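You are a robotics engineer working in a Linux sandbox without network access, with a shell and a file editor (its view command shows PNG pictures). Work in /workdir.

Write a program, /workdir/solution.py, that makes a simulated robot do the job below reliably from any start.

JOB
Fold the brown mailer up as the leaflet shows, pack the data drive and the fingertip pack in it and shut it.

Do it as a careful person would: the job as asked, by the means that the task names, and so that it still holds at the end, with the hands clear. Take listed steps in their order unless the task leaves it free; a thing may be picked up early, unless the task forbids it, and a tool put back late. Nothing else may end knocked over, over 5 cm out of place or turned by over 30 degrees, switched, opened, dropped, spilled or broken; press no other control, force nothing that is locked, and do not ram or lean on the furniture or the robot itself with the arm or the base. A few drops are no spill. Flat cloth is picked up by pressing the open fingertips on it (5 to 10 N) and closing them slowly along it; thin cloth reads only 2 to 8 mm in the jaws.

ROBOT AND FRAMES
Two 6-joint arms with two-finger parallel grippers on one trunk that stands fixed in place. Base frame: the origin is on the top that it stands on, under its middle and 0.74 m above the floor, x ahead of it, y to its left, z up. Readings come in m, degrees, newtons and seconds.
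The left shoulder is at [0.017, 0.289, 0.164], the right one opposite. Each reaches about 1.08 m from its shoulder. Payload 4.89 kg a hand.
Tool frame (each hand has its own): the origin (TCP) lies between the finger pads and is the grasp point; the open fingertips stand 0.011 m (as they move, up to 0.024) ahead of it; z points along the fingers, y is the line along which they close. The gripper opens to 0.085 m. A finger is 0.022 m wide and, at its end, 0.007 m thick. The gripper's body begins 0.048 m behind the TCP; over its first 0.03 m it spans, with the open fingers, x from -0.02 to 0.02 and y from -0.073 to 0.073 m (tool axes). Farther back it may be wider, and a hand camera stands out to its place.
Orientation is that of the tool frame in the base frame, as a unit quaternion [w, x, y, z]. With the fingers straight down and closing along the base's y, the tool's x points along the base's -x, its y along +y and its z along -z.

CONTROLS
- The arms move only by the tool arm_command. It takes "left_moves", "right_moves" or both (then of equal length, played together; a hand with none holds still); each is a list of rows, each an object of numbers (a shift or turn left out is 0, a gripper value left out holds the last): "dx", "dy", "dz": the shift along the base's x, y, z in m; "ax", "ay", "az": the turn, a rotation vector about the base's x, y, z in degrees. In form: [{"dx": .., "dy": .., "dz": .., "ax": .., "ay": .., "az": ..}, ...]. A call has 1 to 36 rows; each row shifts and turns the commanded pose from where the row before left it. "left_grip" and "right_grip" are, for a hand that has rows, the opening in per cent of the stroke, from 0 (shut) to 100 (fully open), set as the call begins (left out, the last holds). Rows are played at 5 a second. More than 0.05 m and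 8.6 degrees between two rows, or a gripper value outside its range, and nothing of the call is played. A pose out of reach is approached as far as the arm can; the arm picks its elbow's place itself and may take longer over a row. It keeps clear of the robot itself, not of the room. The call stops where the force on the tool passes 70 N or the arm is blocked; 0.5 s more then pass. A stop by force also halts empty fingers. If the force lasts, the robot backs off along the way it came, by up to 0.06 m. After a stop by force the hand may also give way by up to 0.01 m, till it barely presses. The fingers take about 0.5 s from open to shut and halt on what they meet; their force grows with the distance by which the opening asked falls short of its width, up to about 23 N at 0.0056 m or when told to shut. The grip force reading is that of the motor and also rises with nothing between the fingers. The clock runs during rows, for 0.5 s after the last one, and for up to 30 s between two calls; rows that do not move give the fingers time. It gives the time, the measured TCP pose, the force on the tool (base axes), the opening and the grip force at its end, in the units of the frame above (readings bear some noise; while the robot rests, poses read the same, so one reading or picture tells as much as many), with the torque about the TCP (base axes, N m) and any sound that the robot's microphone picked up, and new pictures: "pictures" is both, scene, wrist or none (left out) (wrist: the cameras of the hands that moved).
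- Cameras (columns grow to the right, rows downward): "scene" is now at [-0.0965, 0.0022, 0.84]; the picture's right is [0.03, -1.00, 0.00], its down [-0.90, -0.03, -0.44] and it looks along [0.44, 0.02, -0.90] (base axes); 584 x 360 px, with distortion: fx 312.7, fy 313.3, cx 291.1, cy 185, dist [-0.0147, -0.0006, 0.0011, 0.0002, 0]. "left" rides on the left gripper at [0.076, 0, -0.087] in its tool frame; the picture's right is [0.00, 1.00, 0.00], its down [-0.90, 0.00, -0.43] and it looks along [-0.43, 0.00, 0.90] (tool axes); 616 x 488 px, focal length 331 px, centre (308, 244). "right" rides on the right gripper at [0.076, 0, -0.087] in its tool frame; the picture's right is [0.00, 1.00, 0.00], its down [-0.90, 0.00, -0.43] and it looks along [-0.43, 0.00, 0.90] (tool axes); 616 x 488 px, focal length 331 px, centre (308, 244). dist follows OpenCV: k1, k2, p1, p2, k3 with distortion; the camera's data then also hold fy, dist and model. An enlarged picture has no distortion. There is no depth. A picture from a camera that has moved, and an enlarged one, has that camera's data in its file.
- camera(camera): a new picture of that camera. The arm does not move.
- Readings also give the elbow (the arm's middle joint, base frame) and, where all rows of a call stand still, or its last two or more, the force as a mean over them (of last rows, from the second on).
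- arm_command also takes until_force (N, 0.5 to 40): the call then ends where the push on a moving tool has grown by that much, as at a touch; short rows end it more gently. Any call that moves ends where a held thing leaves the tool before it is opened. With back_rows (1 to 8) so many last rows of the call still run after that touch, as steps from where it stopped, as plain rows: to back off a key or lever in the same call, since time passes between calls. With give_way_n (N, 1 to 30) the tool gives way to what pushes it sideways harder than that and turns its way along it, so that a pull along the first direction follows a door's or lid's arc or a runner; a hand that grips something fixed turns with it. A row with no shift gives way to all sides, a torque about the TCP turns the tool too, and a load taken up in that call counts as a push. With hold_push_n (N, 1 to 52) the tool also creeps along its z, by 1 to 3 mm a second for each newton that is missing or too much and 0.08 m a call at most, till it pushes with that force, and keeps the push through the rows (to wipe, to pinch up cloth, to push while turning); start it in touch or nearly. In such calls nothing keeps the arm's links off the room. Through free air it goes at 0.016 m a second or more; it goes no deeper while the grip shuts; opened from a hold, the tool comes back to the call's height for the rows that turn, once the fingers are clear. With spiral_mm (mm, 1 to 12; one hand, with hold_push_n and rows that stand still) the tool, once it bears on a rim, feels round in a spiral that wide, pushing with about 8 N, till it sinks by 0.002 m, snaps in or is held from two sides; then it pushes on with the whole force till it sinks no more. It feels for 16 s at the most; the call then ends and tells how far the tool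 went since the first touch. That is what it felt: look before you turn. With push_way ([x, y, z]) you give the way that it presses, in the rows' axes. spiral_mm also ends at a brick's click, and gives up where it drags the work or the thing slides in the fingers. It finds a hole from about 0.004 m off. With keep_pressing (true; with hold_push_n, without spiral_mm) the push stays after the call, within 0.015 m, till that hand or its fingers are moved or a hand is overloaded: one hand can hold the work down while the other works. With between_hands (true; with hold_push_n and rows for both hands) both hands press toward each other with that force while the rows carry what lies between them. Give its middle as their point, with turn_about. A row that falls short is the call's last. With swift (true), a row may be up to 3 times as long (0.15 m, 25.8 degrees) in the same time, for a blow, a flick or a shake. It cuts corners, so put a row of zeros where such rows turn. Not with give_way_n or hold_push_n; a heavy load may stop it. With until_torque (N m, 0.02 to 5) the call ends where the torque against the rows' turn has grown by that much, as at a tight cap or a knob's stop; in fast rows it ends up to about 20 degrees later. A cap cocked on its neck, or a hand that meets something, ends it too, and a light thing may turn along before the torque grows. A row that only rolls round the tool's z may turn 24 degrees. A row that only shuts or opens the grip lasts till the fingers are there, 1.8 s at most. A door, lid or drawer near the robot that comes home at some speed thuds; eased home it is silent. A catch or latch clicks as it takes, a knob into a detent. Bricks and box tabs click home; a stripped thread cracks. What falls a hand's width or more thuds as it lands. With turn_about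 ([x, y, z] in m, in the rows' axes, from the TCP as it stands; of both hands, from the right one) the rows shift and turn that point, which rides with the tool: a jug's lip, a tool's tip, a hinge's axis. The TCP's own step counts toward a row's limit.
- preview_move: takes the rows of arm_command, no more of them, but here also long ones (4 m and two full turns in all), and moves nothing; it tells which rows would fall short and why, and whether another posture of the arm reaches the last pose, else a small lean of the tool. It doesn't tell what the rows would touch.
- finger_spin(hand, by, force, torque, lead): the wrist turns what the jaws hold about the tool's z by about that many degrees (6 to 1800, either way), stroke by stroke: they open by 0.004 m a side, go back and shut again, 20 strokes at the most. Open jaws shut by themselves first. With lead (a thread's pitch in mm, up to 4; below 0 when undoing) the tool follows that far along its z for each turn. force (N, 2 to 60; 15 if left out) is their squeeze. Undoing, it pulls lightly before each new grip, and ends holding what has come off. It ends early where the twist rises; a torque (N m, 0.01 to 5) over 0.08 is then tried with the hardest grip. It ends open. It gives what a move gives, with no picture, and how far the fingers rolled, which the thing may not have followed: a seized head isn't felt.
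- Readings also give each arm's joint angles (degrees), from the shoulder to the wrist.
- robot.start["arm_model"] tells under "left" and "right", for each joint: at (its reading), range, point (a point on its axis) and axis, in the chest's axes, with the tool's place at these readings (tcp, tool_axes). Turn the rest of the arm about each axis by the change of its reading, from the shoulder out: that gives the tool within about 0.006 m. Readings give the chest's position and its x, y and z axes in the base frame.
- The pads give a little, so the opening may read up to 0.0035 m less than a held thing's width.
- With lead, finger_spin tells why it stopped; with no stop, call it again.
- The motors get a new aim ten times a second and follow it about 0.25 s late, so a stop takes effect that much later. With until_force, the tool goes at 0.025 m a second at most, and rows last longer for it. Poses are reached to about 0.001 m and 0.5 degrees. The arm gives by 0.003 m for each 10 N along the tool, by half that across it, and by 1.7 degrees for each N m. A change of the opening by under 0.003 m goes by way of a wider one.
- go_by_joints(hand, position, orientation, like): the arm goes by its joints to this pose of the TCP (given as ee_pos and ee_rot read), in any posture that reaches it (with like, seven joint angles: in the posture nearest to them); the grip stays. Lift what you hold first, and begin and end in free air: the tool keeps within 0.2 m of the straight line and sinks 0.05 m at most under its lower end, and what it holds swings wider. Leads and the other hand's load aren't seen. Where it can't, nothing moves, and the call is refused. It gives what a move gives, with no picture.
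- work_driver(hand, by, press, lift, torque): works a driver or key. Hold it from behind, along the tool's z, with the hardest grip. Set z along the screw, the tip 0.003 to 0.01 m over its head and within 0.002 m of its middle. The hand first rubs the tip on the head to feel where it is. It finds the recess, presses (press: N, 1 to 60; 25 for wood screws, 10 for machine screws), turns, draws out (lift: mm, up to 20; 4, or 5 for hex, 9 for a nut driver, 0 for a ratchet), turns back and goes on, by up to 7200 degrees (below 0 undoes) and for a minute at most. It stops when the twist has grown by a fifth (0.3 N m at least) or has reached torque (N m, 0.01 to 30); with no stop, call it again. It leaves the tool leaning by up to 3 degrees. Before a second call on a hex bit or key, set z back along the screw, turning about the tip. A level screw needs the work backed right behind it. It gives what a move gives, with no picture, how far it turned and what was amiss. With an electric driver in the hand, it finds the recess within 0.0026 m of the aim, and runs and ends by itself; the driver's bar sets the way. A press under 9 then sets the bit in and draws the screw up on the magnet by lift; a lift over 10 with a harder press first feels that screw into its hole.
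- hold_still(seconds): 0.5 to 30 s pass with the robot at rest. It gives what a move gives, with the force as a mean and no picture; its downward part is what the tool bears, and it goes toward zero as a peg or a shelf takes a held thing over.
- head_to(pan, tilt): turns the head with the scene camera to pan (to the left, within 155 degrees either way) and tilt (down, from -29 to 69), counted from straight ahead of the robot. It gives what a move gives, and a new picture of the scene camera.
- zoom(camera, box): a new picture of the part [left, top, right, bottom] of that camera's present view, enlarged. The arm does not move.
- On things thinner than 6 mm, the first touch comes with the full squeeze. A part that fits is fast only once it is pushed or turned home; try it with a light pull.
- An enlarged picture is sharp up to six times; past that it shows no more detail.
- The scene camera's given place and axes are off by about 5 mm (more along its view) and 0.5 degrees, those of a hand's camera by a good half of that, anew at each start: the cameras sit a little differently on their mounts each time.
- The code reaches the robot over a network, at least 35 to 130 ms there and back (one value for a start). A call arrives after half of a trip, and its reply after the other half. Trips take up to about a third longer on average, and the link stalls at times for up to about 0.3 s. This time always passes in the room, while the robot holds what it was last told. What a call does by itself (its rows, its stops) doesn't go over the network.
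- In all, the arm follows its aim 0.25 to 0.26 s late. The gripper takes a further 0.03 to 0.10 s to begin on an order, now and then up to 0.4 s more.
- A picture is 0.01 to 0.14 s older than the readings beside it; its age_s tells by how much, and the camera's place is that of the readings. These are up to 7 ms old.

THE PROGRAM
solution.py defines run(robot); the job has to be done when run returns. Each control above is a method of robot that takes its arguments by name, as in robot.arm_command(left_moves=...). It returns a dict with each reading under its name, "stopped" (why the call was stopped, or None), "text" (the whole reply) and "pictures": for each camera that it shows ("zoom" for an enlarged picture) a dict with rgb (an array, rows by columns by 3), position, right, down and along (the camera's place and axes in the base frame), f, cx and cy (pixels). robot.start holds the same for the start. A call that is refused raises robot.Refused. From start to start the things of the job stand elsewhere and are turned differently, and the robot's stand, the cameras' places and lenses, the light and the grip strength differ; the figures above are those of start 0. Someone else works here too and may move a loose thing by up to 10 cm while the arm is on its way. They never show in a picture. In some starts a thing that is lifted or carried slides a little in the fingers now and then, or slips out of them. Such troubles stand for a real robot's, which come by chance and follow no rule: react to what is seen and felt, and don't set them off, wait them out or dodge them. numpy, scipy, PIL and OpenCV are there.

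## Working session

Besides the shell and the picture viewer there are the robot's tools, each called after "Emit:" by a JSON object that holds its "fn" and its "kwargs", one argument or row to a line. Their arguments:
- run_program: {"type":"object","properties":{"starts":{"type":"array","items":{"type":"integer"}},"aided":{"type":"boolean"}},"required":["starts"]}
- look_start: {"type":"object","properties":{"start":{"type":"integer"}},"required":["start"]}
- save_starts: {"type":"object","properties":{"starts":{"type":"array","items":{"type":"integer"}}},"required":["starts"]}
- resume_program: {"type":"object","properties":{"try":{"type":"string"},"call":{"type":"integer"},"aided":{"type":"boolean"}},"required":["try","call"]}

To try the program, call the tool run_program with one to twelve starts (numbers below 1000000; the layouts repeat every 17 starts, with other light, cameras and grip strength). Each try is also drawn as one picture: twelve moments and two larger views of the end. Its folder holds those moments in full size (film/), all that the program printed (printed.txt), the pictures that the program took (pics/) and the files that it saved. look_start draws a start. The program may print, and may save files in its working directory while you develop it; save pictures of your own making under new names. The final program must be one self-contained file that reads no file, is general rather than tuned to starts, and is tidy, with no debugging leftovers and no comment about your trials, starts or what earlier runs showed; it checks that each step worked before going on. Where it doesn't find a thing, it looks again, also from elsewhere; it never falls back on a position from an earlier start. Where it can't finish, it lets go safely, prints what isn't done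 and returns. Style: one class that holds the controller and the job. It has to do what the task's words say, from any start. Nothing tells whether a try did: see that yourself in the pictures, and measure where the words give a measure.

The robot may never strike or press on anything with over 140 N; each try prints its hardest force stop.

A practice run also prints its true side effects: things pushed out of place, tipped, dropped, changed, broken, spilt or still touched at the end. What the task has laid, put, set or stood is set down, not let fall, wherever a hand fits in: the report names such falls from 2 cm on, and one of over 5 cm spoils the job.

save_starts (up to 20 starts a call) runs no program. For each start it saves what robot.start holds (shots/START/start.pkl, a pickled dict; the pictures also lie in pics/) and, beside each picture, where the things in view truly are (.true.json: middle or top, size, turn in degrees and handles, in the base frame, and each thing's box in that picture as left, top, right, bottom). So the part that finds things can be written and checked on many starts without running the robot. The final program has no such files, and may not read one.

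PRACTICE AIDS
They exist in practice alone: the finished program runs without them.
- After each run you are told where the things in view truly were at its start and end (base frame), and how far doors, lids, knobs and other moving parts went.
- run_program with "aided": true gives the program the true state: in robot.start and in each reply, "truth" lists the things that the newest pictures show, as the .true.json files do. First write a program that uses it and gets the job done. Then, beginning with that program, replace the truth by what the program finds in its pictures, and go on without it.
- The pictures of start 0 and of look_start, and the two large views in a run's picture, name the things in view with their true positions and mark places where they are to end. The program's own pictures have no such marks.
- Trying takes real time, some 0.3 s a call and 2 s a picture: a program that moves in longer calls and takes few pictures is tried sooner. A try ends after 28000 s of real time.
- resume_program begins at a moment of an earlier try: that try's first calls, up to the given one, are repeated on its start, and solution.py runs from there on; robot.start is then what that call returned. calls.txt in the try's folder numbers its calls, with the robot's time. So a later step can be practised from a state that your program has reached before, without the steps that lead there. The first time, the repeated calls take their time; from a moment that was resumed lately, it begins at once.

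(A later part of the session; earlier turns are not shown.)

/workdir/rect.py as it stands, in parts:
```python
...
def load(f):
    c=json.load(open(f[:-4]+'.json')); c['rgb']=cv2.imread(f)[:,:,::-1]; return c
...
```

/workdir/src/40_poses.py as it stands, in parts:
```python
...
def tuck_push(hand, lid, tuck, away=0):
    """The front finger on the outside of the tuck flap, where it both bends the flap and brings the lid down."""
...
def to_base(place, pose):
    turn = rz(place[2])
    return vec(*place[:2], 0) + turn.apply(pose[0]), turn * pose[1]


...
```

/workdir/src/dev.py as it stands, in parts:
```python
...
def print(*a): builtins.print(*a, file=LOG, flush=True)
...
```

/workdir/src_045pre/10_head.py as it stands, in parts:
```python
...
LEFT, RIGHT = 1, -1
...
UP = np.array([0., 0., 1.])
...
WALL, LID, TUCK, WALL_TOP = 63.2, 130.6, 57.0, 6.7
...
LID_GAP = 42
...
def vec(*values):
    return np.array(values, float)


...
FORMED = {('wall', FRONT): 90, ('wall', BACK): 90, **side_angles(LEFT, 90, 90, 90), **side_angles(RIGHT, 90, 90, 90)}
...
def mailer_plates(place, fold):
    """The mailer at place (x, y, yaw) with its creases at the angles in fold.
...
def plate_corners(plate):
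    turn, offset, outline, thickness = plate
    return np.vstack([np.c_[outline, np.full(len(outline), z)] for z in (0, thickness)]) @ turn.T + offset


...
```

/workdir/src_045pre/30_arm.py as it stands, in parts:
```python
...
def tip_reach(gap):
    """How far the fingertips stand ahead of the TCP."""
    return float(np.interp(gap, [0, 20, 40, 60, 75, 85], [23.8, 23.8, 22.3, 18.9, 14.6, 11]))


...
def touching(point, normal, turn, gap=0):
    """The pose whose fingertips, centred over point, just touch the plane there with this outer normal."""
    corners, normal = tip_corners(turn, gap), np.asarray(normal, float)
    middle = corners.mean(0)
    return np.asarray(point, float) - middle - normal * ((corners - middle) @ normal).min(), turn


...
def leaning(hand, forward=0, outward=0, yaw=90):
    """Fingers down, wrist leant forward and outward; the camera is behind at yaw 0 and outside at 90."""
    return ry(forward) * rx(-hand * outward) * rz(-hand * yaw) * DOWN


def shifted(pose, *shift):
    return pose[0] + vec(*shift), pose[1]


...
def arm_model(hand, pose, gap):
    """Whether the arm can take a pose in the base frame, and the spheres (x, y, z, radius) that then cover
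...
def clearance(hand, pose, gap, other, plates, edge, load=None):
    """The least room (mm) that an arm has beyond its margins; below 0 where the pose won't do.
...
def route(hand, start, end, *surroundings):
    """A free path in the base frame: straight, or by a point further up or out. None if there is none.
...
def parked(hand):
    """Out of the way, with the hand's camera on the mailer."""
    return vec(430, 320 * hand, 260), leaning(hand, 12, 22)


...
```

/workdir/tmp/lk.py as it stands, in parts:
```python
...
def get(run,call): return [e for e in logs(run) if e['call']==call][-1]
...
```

```bash
cd /workdir; for r in runs/04[3458]_start*; do echo -n "$r: "; grep -E " P push_on" $r/log.txt | head -3 | sed -E 's/.* off \[[^]]*\] (lid|LID)?//' | tr '\n' '|' | cut -c1-230; echo; done; ls runs/048_start134 runs/048_start134/film; ls runs/048_start134/pics | tail -40
```

```text
runs/043_start40: 26 tuck92 FW89 BW91 W+92 W-93 [-1. -0. -1.] [0. 1. 2.]|46 tuck110 FW89 BW91 W+92 W-93 [-2.  1.  0.] [ 3. -1.  3.]|69 tuck117 FW89 BW91 W+92 W-93 [-2.  0.  1.] [ 5. -0.  4.]|

runs/043_start41: 25 tuck92 FW89 BW91 W+90 W-93 [-1. -1. -0.] [ 0. -1.  3.]|43 tuck110 FW88 BW91 W+90 W-93 [-3.  1.  1.] [ 3. -0.  3.]|69 tuck116 FW88 BW91 W+90 W-93 [-3.  0.  1.] [4. 1. 5.]|

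runs/043_start42: 27 tuck92 FW88 BW91 W+95 W-96 [-1.  1. -0.] [-0.  1.  4.]|44 tuck112 FW88 BW91 W+95 W-96 [-2. -0.  1.] [ 3. -0.  3.]|69 tuck115 FW88 BW91 W+95 W-96 [-2.  0.  1.] [4. 1. 4.]|

runs/043_start44: 26 tuck96 FW89 BW91 W+94 W-95 [ 0. -0.  0.] [ 0. -1.  3.]|43 tuck112 FW89 BW91 W+94 W-95 [-1. -1.  1.] [2. 0. 3.]|70 tuck116 FW89 BW91 W+94 W-95 [-2. -1.  2.] [5. 0. 4.]|

runs/043_start47: 26 tuck93 FW89 BW91 W+94 W-93 [ 1. -1. -0.] [ 1. -0.  3.]|44 tuck109 FW89 BW91 W+94 W-93 [-2.  0.  0.] [2. 0. 3.]|68 tuck117 FW89 BW91 W+94 W-93 [-3.  0. -0.] [5. 0. 4.]|

runs/043_start48: 28 tuck94 FW88 BW91 W+93 W-93 [ 1. -1.  1.] [1. 1. 3.]|45 tuck110 FW88 BW91 W+93 W-93 [-2.  0.  0.] [2. 1. 4.]|70 tuck114 FW88 BW91 W+93 W-93 [-3. -0.  1.] [4. 2. 4.]|

runs/043_start49: 27 tuck92 FW88 BW91 W+94 W-93 [-0.  0. -0.] [1. 0. 2.]|47 tuck107 FW88 BW91 W+94 W-93 [-3. -0.  1.] [3. 0. 2.]|68 tuck117 FW88 BW91 W+94 W-93 [-1.  0.  1.] [ 3. -0.  4.]|

runs/043_start53: 25 tuck93 FW88 BW91 W+91 W-94 [-0. -0.  0.] [0. 2. 3.]|44 tuck111 FW88 BW91 W+91 W-94 [-2.  1.  1.] [2. 1. 3.]|69 tuck115 FW88 BW91 W+91 W-94 [-2. -0.  2.] [5. 1. 4.]|

runs/044_start50: 26 tuck94 FW89 BW91 W+90 W-92 [-0. -0. -0.] [-0. -0.  3.]|45 tuck112 FW89 BW91 W+90 W-92 [-2.  0.  0.] [ 2. -0.  3.]|70 tuck114 FW89 BW91 W+90 W-92 [-2.  0.  1.] [ 5. -0.  4.]|

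runs/044_start51: 24 tuck92 FW88 BW91 W+92 W-92 [-0. -0.  0.] [ 3. -1. 10.]|50 tuck103 FW88 BW91 W+92 W-92 [-3.  0.  1.] [ 6. -1.  5.]|69 tuck117 FW88 BW91 W+92 W-92 [-3.  2.  0.] [ 4. -1.  5.]|

runs/044_start52: 26 tuck93 FW89 BW91 W+91 W-92 [ 1. -1. -0.] [-0.  0.  3.]|45 tuck110 FW89 BW91 W+91 W-92 [-2.  1.  0.] [ 3. -1.  4.]|69 tuck118 FW89 BW91 W+91 W-92 [-3.  0.  0.] [ 5. -1.  4.]|

runs/044_start55: 25 tuck93 FW89 BW91 W+92 W-92 [-0.  1. -0.] [-0. -0.  3.]|43 tuck109 FW89 BW91 W+92 W-92 [-3.  1.  1.] [ 2. -0.  2.]|69 tuck115 FW89 BW91 W+92 W-92 [-2.  0.  1.] [ 5. -1.  5.]|

runs/044_start56: 26 tuck92 FW89 BW91 W+92 W-92 [0. 1. 0.] [ 1. -1.  2.]|46 tuck107 FW89 BW91 W+92 W-92 [-2.  1.  0.] [2. 0. 3.]|69 tuck116 FW89 BW91 W+92 W-92 [-2. -0. -0.] [ 5. -1.  5.]|

runs/044_start60: 29 tuck90 FW89 BW91 W+90 W-92 [-1.  0.  0.] [ 2. -0.  4.]|49 tuck110 FW89 BW91 W+90 W-92 [-2.  1.  1.] [4. 0. 3.]|72 tuck113 FW89 BW91 W+90 W-92 [-3.  0.  0.] [3. 1. 1.]|

runs/044_start62: 27 tuck93 FW88 BW91 W+95 W-94 [-0.  1. -1.] [ 1. -0.  2.]|48 tuck112 FW88 BW91 W+95 W-94 [-2. -0. -0.] [ 3. -0.  2.]|70 tuck117 FW88 BW91 W+95 W-94 [-2.  1.  2.] [3. 0. 2.]|

runs/044_start63: 24 tuck92 FW89 BW91 W+92 W-92 [-1. -0. -1.] [1. 0. 2.]|42 tuck110 FW89 BW91 W+92 W-92 [-2. -1.  0.] [ 3. -0.  3.]|68 tuck116 FW89 BW91 W+92 W-92 [-3. -0.  1.] [ 6. -1.  4.]|

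runs/045_start103: 27 tuck91 FW89 BW91 W+93 W-94 [ 0. -1. -0.] [1. 0. 4.]|48 tuck104 FW89 BW91 W+93 W-94 [-2.  0.  0.] [4. 1. 3.]|69 tuck115 FW89 BW91 W+93 W-94 [-2.  0.  1.] [ 4. -0.  4.]|

runs/045_start106: 26 tuck92 FW88 BW91 W+93 W-91 [-1.  0.  0.] [-0.  0.  2.]|45 tuck107 FW88 BW91 W+93 W-91 [-3.  1.  0.] [ 3. -1.  4.]|68 tuck116 FW88 BW91 W+93 W-91 [-1.  0.  0.] [ 5. -0.  4.]|

runs/045_start109: 24 tuck91 FW88 BW91 W+92 W-93 [-1. -0. -0.] [ 0. -1.  4.]|47 tuck103 FW88 BW91 W+92 W-93 [-2. -1. -0.] [2. 0. 3.]|68 tuck114 FW88 BW91 W+92 W-93 [-1. -0.  0.] [ 4. -0.  4.]|

runs/045_start110: 
runs/045_start111: 24 tuck93 FW88 BW91 W+92 W-92 [-0.  0.  0.] [ 2. -1.  7.]|43 tuck112 FW88 BW91 W+92 W-92 [ 1.  0. -1.] [2. 0. 4.]|69 tuck115 FW88 BW91 W+92 W-92 [-2.  0. -0.] [ 4. -2.  4.]|

runs/045_start112: 25 tuck94 FW89 BW91 W+93 W-92 [-0. -0.  0.] [1. 1. 3.]|44 tuck114 FW89 BW91 W+93 W-91 [-1.  1.  1.] [ 2. -1.  3.]|70 tuck115 FW89 BW91 W+93 W-91 [-2.  0.  0.] [4. 0. 4.]|

runs/045_start113: 26 tuck91 FW88 BW91 W+92 W-93 [ 0. -0.  1.] [ 0. -0.  3.]|45 tuck109 FW88 BW91 W+92 W-93 [-2.  0.  0.] [3. 0. 4.]|68 tuck114 FW88 BW91 W+92 W-93 [-2.  1.  1.] [ 5. -0.  4.]|

runs/045_start114: 28 tuck92 FW88 BW91 W+93 W-92 [-0. -0.  0.] [0. 1. 4.]|49 tuck106 FW88 BW91 W+93 W-92 [-2.  0.  1.] [3. 0. 3.]|70 tuck116 FW88 BW91 W+93 W-92 [-2.  0. -0.] [5. 0. 5.]|

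runs/048_start119: 27 tuck92 FW89 BW91 W+91 W-93 [-1.  0. -0.] [1. 0. 1.]|46 tuck107 FW89 BW91 W+91 W-93 [-3.  1.  1.] [2. 0. 3.]|69 tuck114 FW89 BW91 W+91 W-93 [-2.  1. -0.] [ 4. -3.  4.]|

runs/048_start121: 24 tuck92 FW89 BW91 W+94 W-93 [0. 0. 0.] [ 2. -0.  8.]|51 tuck108 FW89 BW91 W+94 W-93 [-3.  0.  0.] [ 4. -2.  4.]|70 tuck113 FW89 BW91 W+94 W-93 [-3.  1.  0.] [ 5. -0.  5.]|

runs/048_start122: 25 tuck95 FW89 BW91 W+93 W-94 [ 0. -1. -1.] [ 0. -0.  3.]|43 tuck110 FW89 BW91 W+93 W-94 [-2.  1.  2.] [2. 1. 3.]|69 tuck117 FW89 BW91 W+93 W-94 [-3.  0.  0.] [ 3. -0.  3.]|

runs/048_start124: 25 tuck95 FW88 BW91 W+91 W-93 [-1.  0. -0.] [1. 1. 3.]|45 tuck109 FW88 BW91 W+91 W-93 [-3.  1.  1.] [2. 1. 4.]|69 tuck116 FW88 BW91 W+91 W-93 [-2. -0.  1.] [ 5. -1.  5.]|

runs/048_start125: 28 tuck91 FW89 BW91 W+92 W-93 [0. 0. 0.] [ 1. -0.  3.]|48 tuck106 FW89 BW91 W+92 W-93 [-2. -1.  1.] [ 3. -0.  4.]|70 tuck114 FW89 BW91 W+92 W-93 [-3. -0.  0.] [5. 0. 3.]|

runs/048_start132: 24 tuck92 FW89 BW91 W+93 W-92 [-1. -1.  1.] [ 3. -0.  8.]|44 tuck108 FW88 BW91 W+92 W-92 [-2. -1.  0.] [ 2. -1.  4.]|69 tuck115 FW88 BW91 W+92 W-92 [-2.  0.  1.] [4. 0. 5.]|

runs/048_start133: 27 tuck92 FW88 BW91 W+93 W-92 [-0. -1.  1.] [0. 0. 3.]|48 tuck107 FW88 BW91 W+93 W-92 [-2.  1.  1.] [ 3. -1.  3.]|69 tuck118 FW88 BW91 W+93 W-92 [-2. -0.  0.] [ 2. -0.  4.]|

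runs/048_start134: 14 tuck97 FW88 BW91 W+92 W-91 [-1.  0.  0.] [ 0. -0.  5.]|8 tuck129 FW88 BW91 W+92 W-91 [-2.  0.  2.] [ 1. -0.  2.]|2 tuck72 FW88 BW91 W+92 W-91 [-1. -0.  0.] [ 0. -0.  1.]|

runs/048_start134:
calls.txt
film
film.png
log.txt
looks.pkl
pics
printed.txt
solution.py
states.pkl

runs/048_start134/film:
00_0s.png
01_51s.png
02_93s.png
03_155s.png
04_249s.png
05_353s.png
06_552s.png
07_726s.png
08_766s.png
09_848s.png
10_863s.png
11_966s.png
452_right.json
452_right.png
453_zoom.json
453_zoom.png
454_left.json
454_left.png
455_right.json
455_right.png
456_zoom.json
456_zoom.png
459_left.json
459_left.png
460_zoom.json
460_zoom.png
463_scene.json
463_scene.png
467_left.json
467_left.png
468_right.json
468_right.png
469_zoom.json
469_zoom.png
472_left.json
472_left.png
473_zoom.json
473_zoom.png
476_scene.json
476_scene.png
480_left.json
480_left.png
481_right.json
481_right.png
482_zoom.json
482_zoom.png
485_left.json
485_left.png
486_zoom.json
486_zoom.png
489_scene.json
489_scene.png
```

```bash
cd /workdir; ls tmp/*.py; cat tmp/sub.py; cat > tmp/lidlook.py <<'EOF'
import pickle, sys, glob, numpy as np, cv2
src=''.join(open(f).read() for f in sorted(glob.glob('/workdir/src/[1-6]*.py')))
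exec(src)
np.set_printoptions(precision=1, suppress=True, linewidth=200)
def views_of(e):
    out=[]
    for v in e['views']:
        v=dict(v); v['rgb']=cv2.imdecode(v['rgb'],1).astype(np.float32)/180; v['clear']=cv2.imdecode(v['clear'],0).astype(np.float32); out.append(v)
    return out
if __name__=='__main__':
    L=pickle.load(open(sys.argv[1]+'/looks.pkl','rb'))
    for e in L:
        if e['kind']=='look' and e['where'].split(':')[0] in('shut_lid','tuck_in'):
            T=e['truth']; 
            print(e['call'],e['where'],[v['camera'] for v in e['views']],'true',[T[k]['now'] for k in ('lid','tuck flap') if k in T],'before',[e['before'][1].get(k) for k in('lid','tuck')],'after',[e['after'][1].get(k) for k in('lid','tuck')],[round(e['after'][2].get(k,-99)) for k in('lid','tuck')])
EOF
python tmp/lidlook.py runs/048_start134
```

```text
tmp/bl.py
tmp/c.py
tmp/cg.py
tmp/el.py
tmp/g.py
tmp/it.py
tmp/lib2.py
tmp/lk.py
tmp/nolabel.py
tmp/pk.py
tmp/q.py
tmp/rolls.py
tmp/sh.py
tmp/sub.py
tmp/t1.py
tmp/t10.py
tmp/t11.py
tmp/t12.py
tmp/t13.py
tmp/t14.py
tmp/t15.py
tmp/t16.py
tmp/t17.py
tmp/t2.py
tmp/t3.py
tmp/t4.py
tmp/t5.py
tmp/t6.py
tmp/t7.py
tmp/t8.py
tmp/t9.py
tmp/vis.py
tmp/wl.py
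tmp/x_prev.py
tmp/x_res.py
def sub(f,a,b):
    f='/workdir/'+(f if '.' in f else __import__('glob').glob(f'/workdir/src/{f}*')[0][9:])
    s=open(f).read(); assert s.count(a)==1,(f,a,s.count(a)); open(f,'w').write(s.replace(a,b))
336 shut_lid:1568 ['left', 'scene'] true [1.1, 60.0] before [3, 58] after [3, 58] [1, 60]
340 tuck_in:1603 ['left', 'scene'] true [1.1, 60.0] before [3, 58] after [3, 58] [1, 60]
366 shut_lid:1583 ['left', 'right', 'scene'] true [-1.3, 56.7] before [89, 91] after [0, 0] [-2, 0]
369 shut_lid:1563 ['left', 'right', 'scene'] true [-1.3, 56.7] before [0, 0] after [3, 58] [-2, 58]
376 tuck_in:1603 ['left', 'scene'] true [-1.3, 56.7] before [3, 58] after [3, 58] [-3, 58]
402 shut_lid:1583 ['left', 'right', 'scene'] true [-1.4, 58.2] before [89, 91] after [3, 58] [-3, 60]
405 shut_lid:1563 ['left', 'right', 'scene'] true [-1.4, 58.2] before [3, 58] after [3, 58] [-2, 59]
412 tuck_in:1603 ['left', 'scene'] true [-1.4, 58.2] before [3, 58] after [3, 58] [-2, 60]
421 shut_lid:1563 ['left', 'right', 'scene'] true [1.4, 73.6] before [29, np.float64(89.86666666666667)] after [29, np.float64(89.86666666666667)] [7, 77]
425 tuck_in:1603 ['left', 'scene'] true [0.4, 71.8] before [29, np.float64(89.86666666666667)] after [29, np.float64(89.86666666666667)] [22, 80]
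434 shut_lid:1563 ['left', 'right', 'scene'] true [-1.2, 70.6] before [29, np.float64(89.71111111111112)] after [29, np.float64(89.71111111111112)] [7, 77]
438 tuck_in:1603 ['left', 'scene'] true [-1.2, 70.6] before [29, np.float64(89.71111111111112)] after [29, np.float64(89.71111111111112)] [22, 83]
```

```bash
cd /workdir; cat > tmp/cage.py <<'EOF'
import glob, numpy as np
exec(''.join(open(f).read() for f in sorted(glob.glob('/workdir/src/[1-6]*.py'))))
H=vec(-66.5,64.7)
def d2(a): return vec(np.sin(np.radians(a)),np.cos(np.radians(a)))
def tips(pose):
    p,t=pose; f=np.sign(t.apply((0,1,0))[0])
    return [(p+t.apply((0,s*f*(LID_GAP/2+k),tip_reach(LID_GAP))))[[0,2]] for s,k in((1,0),(1,7),(-1,0),(-1,7))], (-t.apply(UP))[[0,2]]
def lagged(pose):
    (F,F2,R,R2),up=tips(pose)
    r=R-H; phi=np.degrees(np.arctan2(r[0],r[1]))+np.degrees(1.5/np.linalg.norm(r))
    l=LID-np.linalg.norm(r)
    T=H+LID*d2(phi)
    ang=[np.degrees(np.arctan2(*(P-T)))+np.degrees(1.5/np.linalg.norm(P-T)) for P in (F,F2)]
    i=int(np.argmax(ang)); 
    return phi,ang[i]-phi,np.linalg.norm((F,F2)[i]-T),l,np.degrees(np.arctan2(*up))
if __name__=='__main__':
    lids, tucks = [6, 20, 35, 55, 66, 73], [56, 76, 92, 110, 115, 112]
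    for a in (6,10,15,20,25,30,33,36,40,45,52,60,66,70,74):
        print(a,round(np.interp(a,lids,tucks)),'lagged phi %.0f tau %.0f d %.0f l %.0f tilt %.0f'%lagged(tuck_push(RIGHT,a,np.interp(a,lids,tucks))))
EOF
python tmp/cage.py
```

```text
6 56 lagged phi -2 tau 73 d 50 l -17 tilt -0
10 62 lagged phi 3 tau 76 d 49 l -14 tilt 4
15 69 lagged phi 9 tau 80 d 48 l -10 tilt 9
20 76 lagged phi 14 tau 85 d 48 l -5 tilt 13
25 81 lagged phi 19 tau 89 d 48 l -2 tilt 18
30 87 lagged phi 25 tau 93 d 40 l 1 tilt 23
33 90 lagged phi 28 tau 95 d 41 l 3 tilt 26
36 93 lagged phi 31 tau 97 d 41 l 6 tilt 27
40 96 lagged phi 35 tau 100 d 41 l 10 tilt 28
45 101 lagged phi 40 tau 103 d 41 l 15 tilt 29
52 107 lagged phi 47 tau 107 d 40 l 22 tilt 31
60 112 lagged phi 56 tau 111 d 39 l 30 tilt 32
66 115 lagged phi 63 tau 114 d 37 l 35 tilt 32
70 113 lagged phi 68 tau 113 d 35 l 37 tilt 32
74 112 lagged phi 73 tau 102 d 36 l 39 tilt 32
```

```bash
cd /workdir; cat > tmp/bk.py <<'EOF'
import glob, numpy as np
exec(''.join(open(f).read() for f in sorted(glob.glob('/workdir/src/[1-6]*.py'))))
np.set_printoptions(precision=0, suppress=True, linewidth=200)
backer=LEFT;pusher=RIGHT
stop = touching((-68, backer * 25, 45), (-1, 0, 0), leaning(backer, -4, 14), 85)
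fold={**FORMED,'lid':29,'tuck':108,('wing',1):92,('wing',-1):92}
for E in (338,388,438):
  for dx in (-10,0,14,28):
    o=[]
    for y in (-25,-12,0,12,25):
      for yaw in (-7,0,7):
        place=vec(E-95+dx,y,yaw)
        other=np.vstack(arm_model(pusher,to_base(place,tuck_push(pusher,33,108)),42)[1])
        plates=[p for n,p in mailer_plates(place,fold).items() if n[0] not in('ear','top','inner') and plate_corners(p)[:,2].max()>10]
        g=to_base(place,shifted(stop,-15,backer*70,190))
        c=clearance(backer,g,85,other,plates,E)
        r=route(backer,parked(backer),g,85,other,plates,E)
        o.append('%3.0f%s'%(c,' ' if r else '!'))
      o.append('|')
    print(E,'%3d'%dx,''.join(o))
EOF
python tmp/bk.py
```

```text
338 -10  58  33   7 | 66  45  18 | 74  55  29 | 72  63  41 | 56  73  53 |
338   0  65  38  12 | 74  49  23 | 78  60  33 | 70  70  44 | 54  78  56 |
338  14  73  46  19 | 78  57  29 | 78  67  40 | 70  77  50 | 54  77  62 |
338  28  78  54  28 | 78  64  38 | 78  74  47 | 71  78  57 | 56  75  68 |
388 -10  63  62  37 | 49  66  46 | 36  53  54 | 23  40  63 |  8  25  48 |
388   0  65  69  45 | 51  66  53 | 39  54  61 | 26  41  62 | 12  26  48 |
388  14  68  78  56 | 55  68  63 | 43  56  71 | 31  43  62 | 18  29  48 |
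388  28  73  78  68 | 61  71  75 | 49  59  75 | 37  47  63 | 25  33  50 |
438 -10  28  37  51 | 16  25  39 |  5  13  28 | -6!  1  16 |-18!-12!  2 |
438   0  33  40  53 | 21  28  41 | 11  17  30 | -0!  6  18 |-12! -7!  5 |
438  14  40  46  57 | 29  34  45 | 19  23  34 |  9  12  23 | -2!  0  11 |
438  28  48  52  62 | 38  41  50 | 28  31  40 | 19  20  29 |  9   9  17 |
```

```bash
cd /workdir; for r in runs/04[3458]_start*; do echo -n "$r: E$(grep -o 'edge [0-9]*' $r/log.txt | head -1 | cut -c6-) "; grep -E " L (square_up|tuck_in|shut_lid)" $r/log.txt | sed -E 's/^[^L]* L ([a-z])[a-z_]*:[0-9]* (\[[^]]*\]).*/\1\2/' | tr -d '\n' | tr -s ' ' | sed 's/\.//g' | cut -c1-200; echo; done | grep -v '^$'
```

```text
runs/043_start40: E388 s[291 -1 -0]s[291 -1 -0]s[291 -1 -0]s[291 -1 -0]s[291 -1 -0]s[297 -1 0]s[303 -1 -1]s[309 -2 -0]s[317 -2 -1]
runs/043_start41: E388 s[292 -1 -0]s[292 -1 -0]s[292 -1 -0]s[297 -1 -0]s[303 -0 -0]s[304 -2 -0]s[311 -1 -1]
runs/043_start42: E387 s[293 2 -0]s[293 2 -0]s[293 2 -0]s[299 2 -0]s[308 2 -0]s[306 -0 0]s[311 -1 -1]
runs/043_start44: E388 s[292 -1 0]s[293 -2 0]s[293 -2 0]s[296 -2 0]s[303 -1 1]s[306 -1 1]s[313 0 0]
runs/043_start47: E388 s[294 -3 0]s[295 -4 -0]s[295 -5 -0]s[301 -5 -1]s[308 -4 -0]s[311 -4 0]s[317 -4 -0]
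runs/043_start48: E388 s[293 0 -0]s[293 -1 -0]s[293 -1 -0]s[296 -1 -0]s[302 -0 -0]s[303 -1 -0]s[305 -2 -2]
runs/043_start49: E438 s[343 0 -0]s[333 41 -1]s[343 -1 -0]s[343 -2 -0]s[342 -2 -0]s[349 -1 -0]s[354 -1 0]s[357 -1 0]s[362 -2 -0]
runs/043_start53: E437 s[340 0 -0]s[341 -1 -0]s[341 -1 -0]s[341 -1 -0]s[343 0 1]s[347 1 1]s[347 1 1]s[353 2 0]
runs/044_start50: E388 s[291 -1 -0]s[291 -1 -0]s[277 75 16]s[294 -0 -0]s[294 -0 -0]s[298 -0 -0]s[302 0 0]s[310 1 0]t[310 1 0]s[316 2 -1]
runs/044_start51: E439 s[343 2 -0]s[343 2 -0]s[344 2 -0]s[343 2 -0]s[350 2 -0]s[356 2 0]s[363 2 1]t[363 2 1]s[366 3 -0]
runs/044_start52: E439 s[346 2 -0]s[346 2 -0]s[346 2 -0]s[346 1 -0]s[354 1 -0]s[358 1 -0]s[367 1 -0]t[367 1 -0]s[372 3 -1]
runs/044_start55: E437 s[344 -2 0]s[344 -2 0]s[344 -2 0]s[347 -3 -0]s[353 -2 -0]s[359 -4 -0]t[359 -4 -0]s[366 -3 -1]
runs/044_start56: E388 s[294 0 -0]s[295 0 -0]s[295 0 -0]s[303 -0 -0]s[306 0 -0]s[310 -0 -0]t[310 -0 -0]s[314 -0 -0]
runs/044_start60: E439 s[344 0 -0]s[345 -2 -1]s[345 -1 -1]s[349 -1 -1]s[355 -1 -0]s[353 -1 -0]t[353 -1 -0]s[361 -1 -1]
runs/044_start62: E338 s[243 -0 0]s[243 -1 0]s[243 -0 0]s[251 -1 -0]s[261 0 0]s[258 -0 1]t[258 -0 1]s[267 -0 1]
runs/044_start63: E437 s[341 -1 -0]s[342 -1 -0]s[342 -1 -0]s[342 -1 -0]s[347 -1 -0]s[352 -1 -0]s[356 -1 -1]t[356 -1 -1]s[362 -0 -1]
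runs/045_start103: E438 s[342 -0 -0]s[342 -0 -0]s[342 -0 -0]s[346 -1 -1]s[350 -2 -1]s[349 -3 -1]t[349 -3 -1]s[351 -3 -2]
runs/045_start106: E438 s[343 -0 -0]s[343 -0 -0]s[343 -1 0]s[350 -1 -0]s[357 -1 0]s[361 -0 -0]t[361 -0 -0]s[366 1 -0]
runs/045_start109: E388 s[292 2 0]s[292 2 0]s[292 2 0]s[297 2 0]s[303 2 0]s[309 3 1]t[309 3 1]s[313 2 0]
runs/045_start110: E387 
runs/045_start111: E438 s[340 0 0]s[340 1 -0]s[340 1 -0]s[348 -0 -0]s[355 0 -0]s[367 -2 -1]t[367 -2 -1]s[375 -3 -1]
runs/045_start112: E388 s[293 -2 0]s[293 -2 0]s[293 -2 0]s[298 -2 0]s[303 -2 0]s[309 -1 1]t[309 -1 1]s[313 -1 0]
runs/045_start113: E337 s[241 3 -0]s[242 2 -0]s[241 3 -0]s[250 2 -0]s[259 3 -0]s[260 3 -0]t[260 3 -0]s[268 3 -1]
runs/045_start114: E438 s[342 -1 -0]s[343 -1 -0]s[343 -1 -0]s[347 -1 -0]s[351 -0 0]s[352 -1 1]t[352 -1 1]s[356 -0 0]
runs/048_start119: E437 s[342 -0 -0]s[343 -1 -0]s[342 -1 -0]s[346 -1 -0]s[353 -2 -0]s[351 -2 0]t[351 -2 0]s[357 -1 -0]
runs/048_start121: E438 s[343 -1 -0]s[343 -1 -0]s[343 -1 -0]s[343 -1 -0]s[350 -0 0]s[357 1 0]s[366 0 1]t[366 0 1]s[371 1 -1]
runs/048_start122: E337 s[242 -1 -0]s[243 -1 -0]s[242 -1 -0]s[246 -2 -0]s[252 -1 -0]s[253 -0 0]t[253 -0 0]s[256 -0 0]
runs/048_start124: E387 s[290 -0 0]s[291 -3 -0]s[291 -4 -0]s[299 -3 -1]s[308 -3 -0]s[315 -4 -0]t[315 -4 -0]s[320 -5 -1]
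runs/048_start125: E389 s[295 -0 0]s[295 -0 -0]s[296 1 0]s[304 1 0]s[315 2 1]s[318 6 1]t[318 6 1]s[325 6 1]
runs/048_start132: E387 s[293 -2 0]s[293 -4 0]s[293 -4 0]s[299 -4 -0]s[303 -3 -0]s[311 -4 -0]t[311 -4 -0]s[315 -4 -1]
runs/048_start133: E388 s[291 1 -0]s[291 1 -0]s[292 1 -0]s[296 1 -0]s[302 1 -0]s[305 2 0]t[305 2 0]s[309 2 0]
runs/048_start134: E438 s[342 -0 -0]s[334 39 1]s[343 0 0]s[344 -1 -0]s[343 -0 0]s[350 -0 0]s[359 1 1]s[368 0 1]t[368 0 1]s[348 10 0]s[348 10 0]s[348 10 0]t[348 10 0]s[338 20 -2]s[338 20 -2]s[338 20 -2]t[338 19 -2]s[338 20 -2
```

```bash
cd /workdir; for r in runs/04[458]_start*; do echo -n "${r#runs/} "; python - $r <<'EOF'
import pickle,sys
L=pickle.load(open(sys.argv[1]+'/looks.pkl','rb'))
for e in L:
    if e['kind']=='look' and e['where'].split(':')[0] in('shut_lid',):
        T=e['truth']
        print([T[k]['now'] for k in ('lid','tuck flap') if k in T],[round(e['after'][2].get(k,-99)) for k in('lid','tuck')],end=' | ')
print()
EOF
done 2>&1 | cut -c1-200
```

```text
044_start50 [1.7, 59.1] [0, 61] | [90.7, 88.9] [87, 90] | 
044_start51 [1.6, 58.8] [2, 58] | [89.5, 90.0] [87, 91] | 
044_start52 [2.8, 58.7] [3, 58] | [89.5, 90.1] [88, 90] | 
044_start55 [1.7, 59.9] [2, 58] | [89.8, 89.8] [87, 91] | 
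044_start56 [1.9, 59.2] [0, 61] | [89.4, 90.2] [87, 90] | 
044_start60 [4.6, 56.5] [4, 56] | [90.3, 89.3] [87, 90] | 
044_start62 [2.8, 57.1] [2, 58] | [89.7, 89.9] [86, 88] | 
044_start63 [0.8, 59.8] [1, 59] | [89.8, 89.8] [87, 90] | 
045_start103 [3.7, 57.5] [4, 57] | [89.8, 89.8] [87, 90] | 
045_start106 [1.9, 59.1] [2, 58] | [89.6, 90.0] [87, 91] | 
045_start109 [2.5, 57.8] [2, 59] | [90.4, 89.2] [87, 90] | 
045_start110 
045_start111 [2.0, 61.0] [2, 60] | [90.8, 88.8] [87, 90] | 
045_start112 [2.3, 59.0] [1, 60] | [90.5, 89.1] [87, 89] | 
045_start113 [2.7, 58.4] [1, 58] | [90.1, 89.5] [87, 89] | 
045_start114 [4.0, 57.2] [3, 57] | [90.2, 89.4] [87, 90] | 
048_start119 [4.0, 57.0] [4, 57] | [89.4, 90.1] [87, 90] | 
048_start121 [0.9, 60.7] [2, 59] | [90.1, 89.5] [88, 89] | 
048_start122 [2.6, 58.6] [0, 57] | [89.7, 89.9] [87, 88] | 
048_start124 [1.6, 59.7] [-1, 62] | [89.7, 89.9] [87, 90] | 
048_start125 [4.5, 56.3] [3, 57] | [89.8, 89.8] [88, 88] | 
048_start132 [1.6, 59.8] [0, 62] | [90.2, 89.4] [87, 90] | 
048_start133 [2.5, 58.6] [1, 60] | [89.5, 90.1] [86, 89] | 
048_start134 [1.1, 60.0] [1, 60] | [-1.3, 56.7] [-2, 0] | [-1.3, 56.7] [-2, 58] | [-1.4, 58.2] [-3, 60] | [-1.4, 58.2] [-2, 59] | [1.4, 73.6] [7, 77] | [-1.2, 70.6] [7, 77] | 
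```

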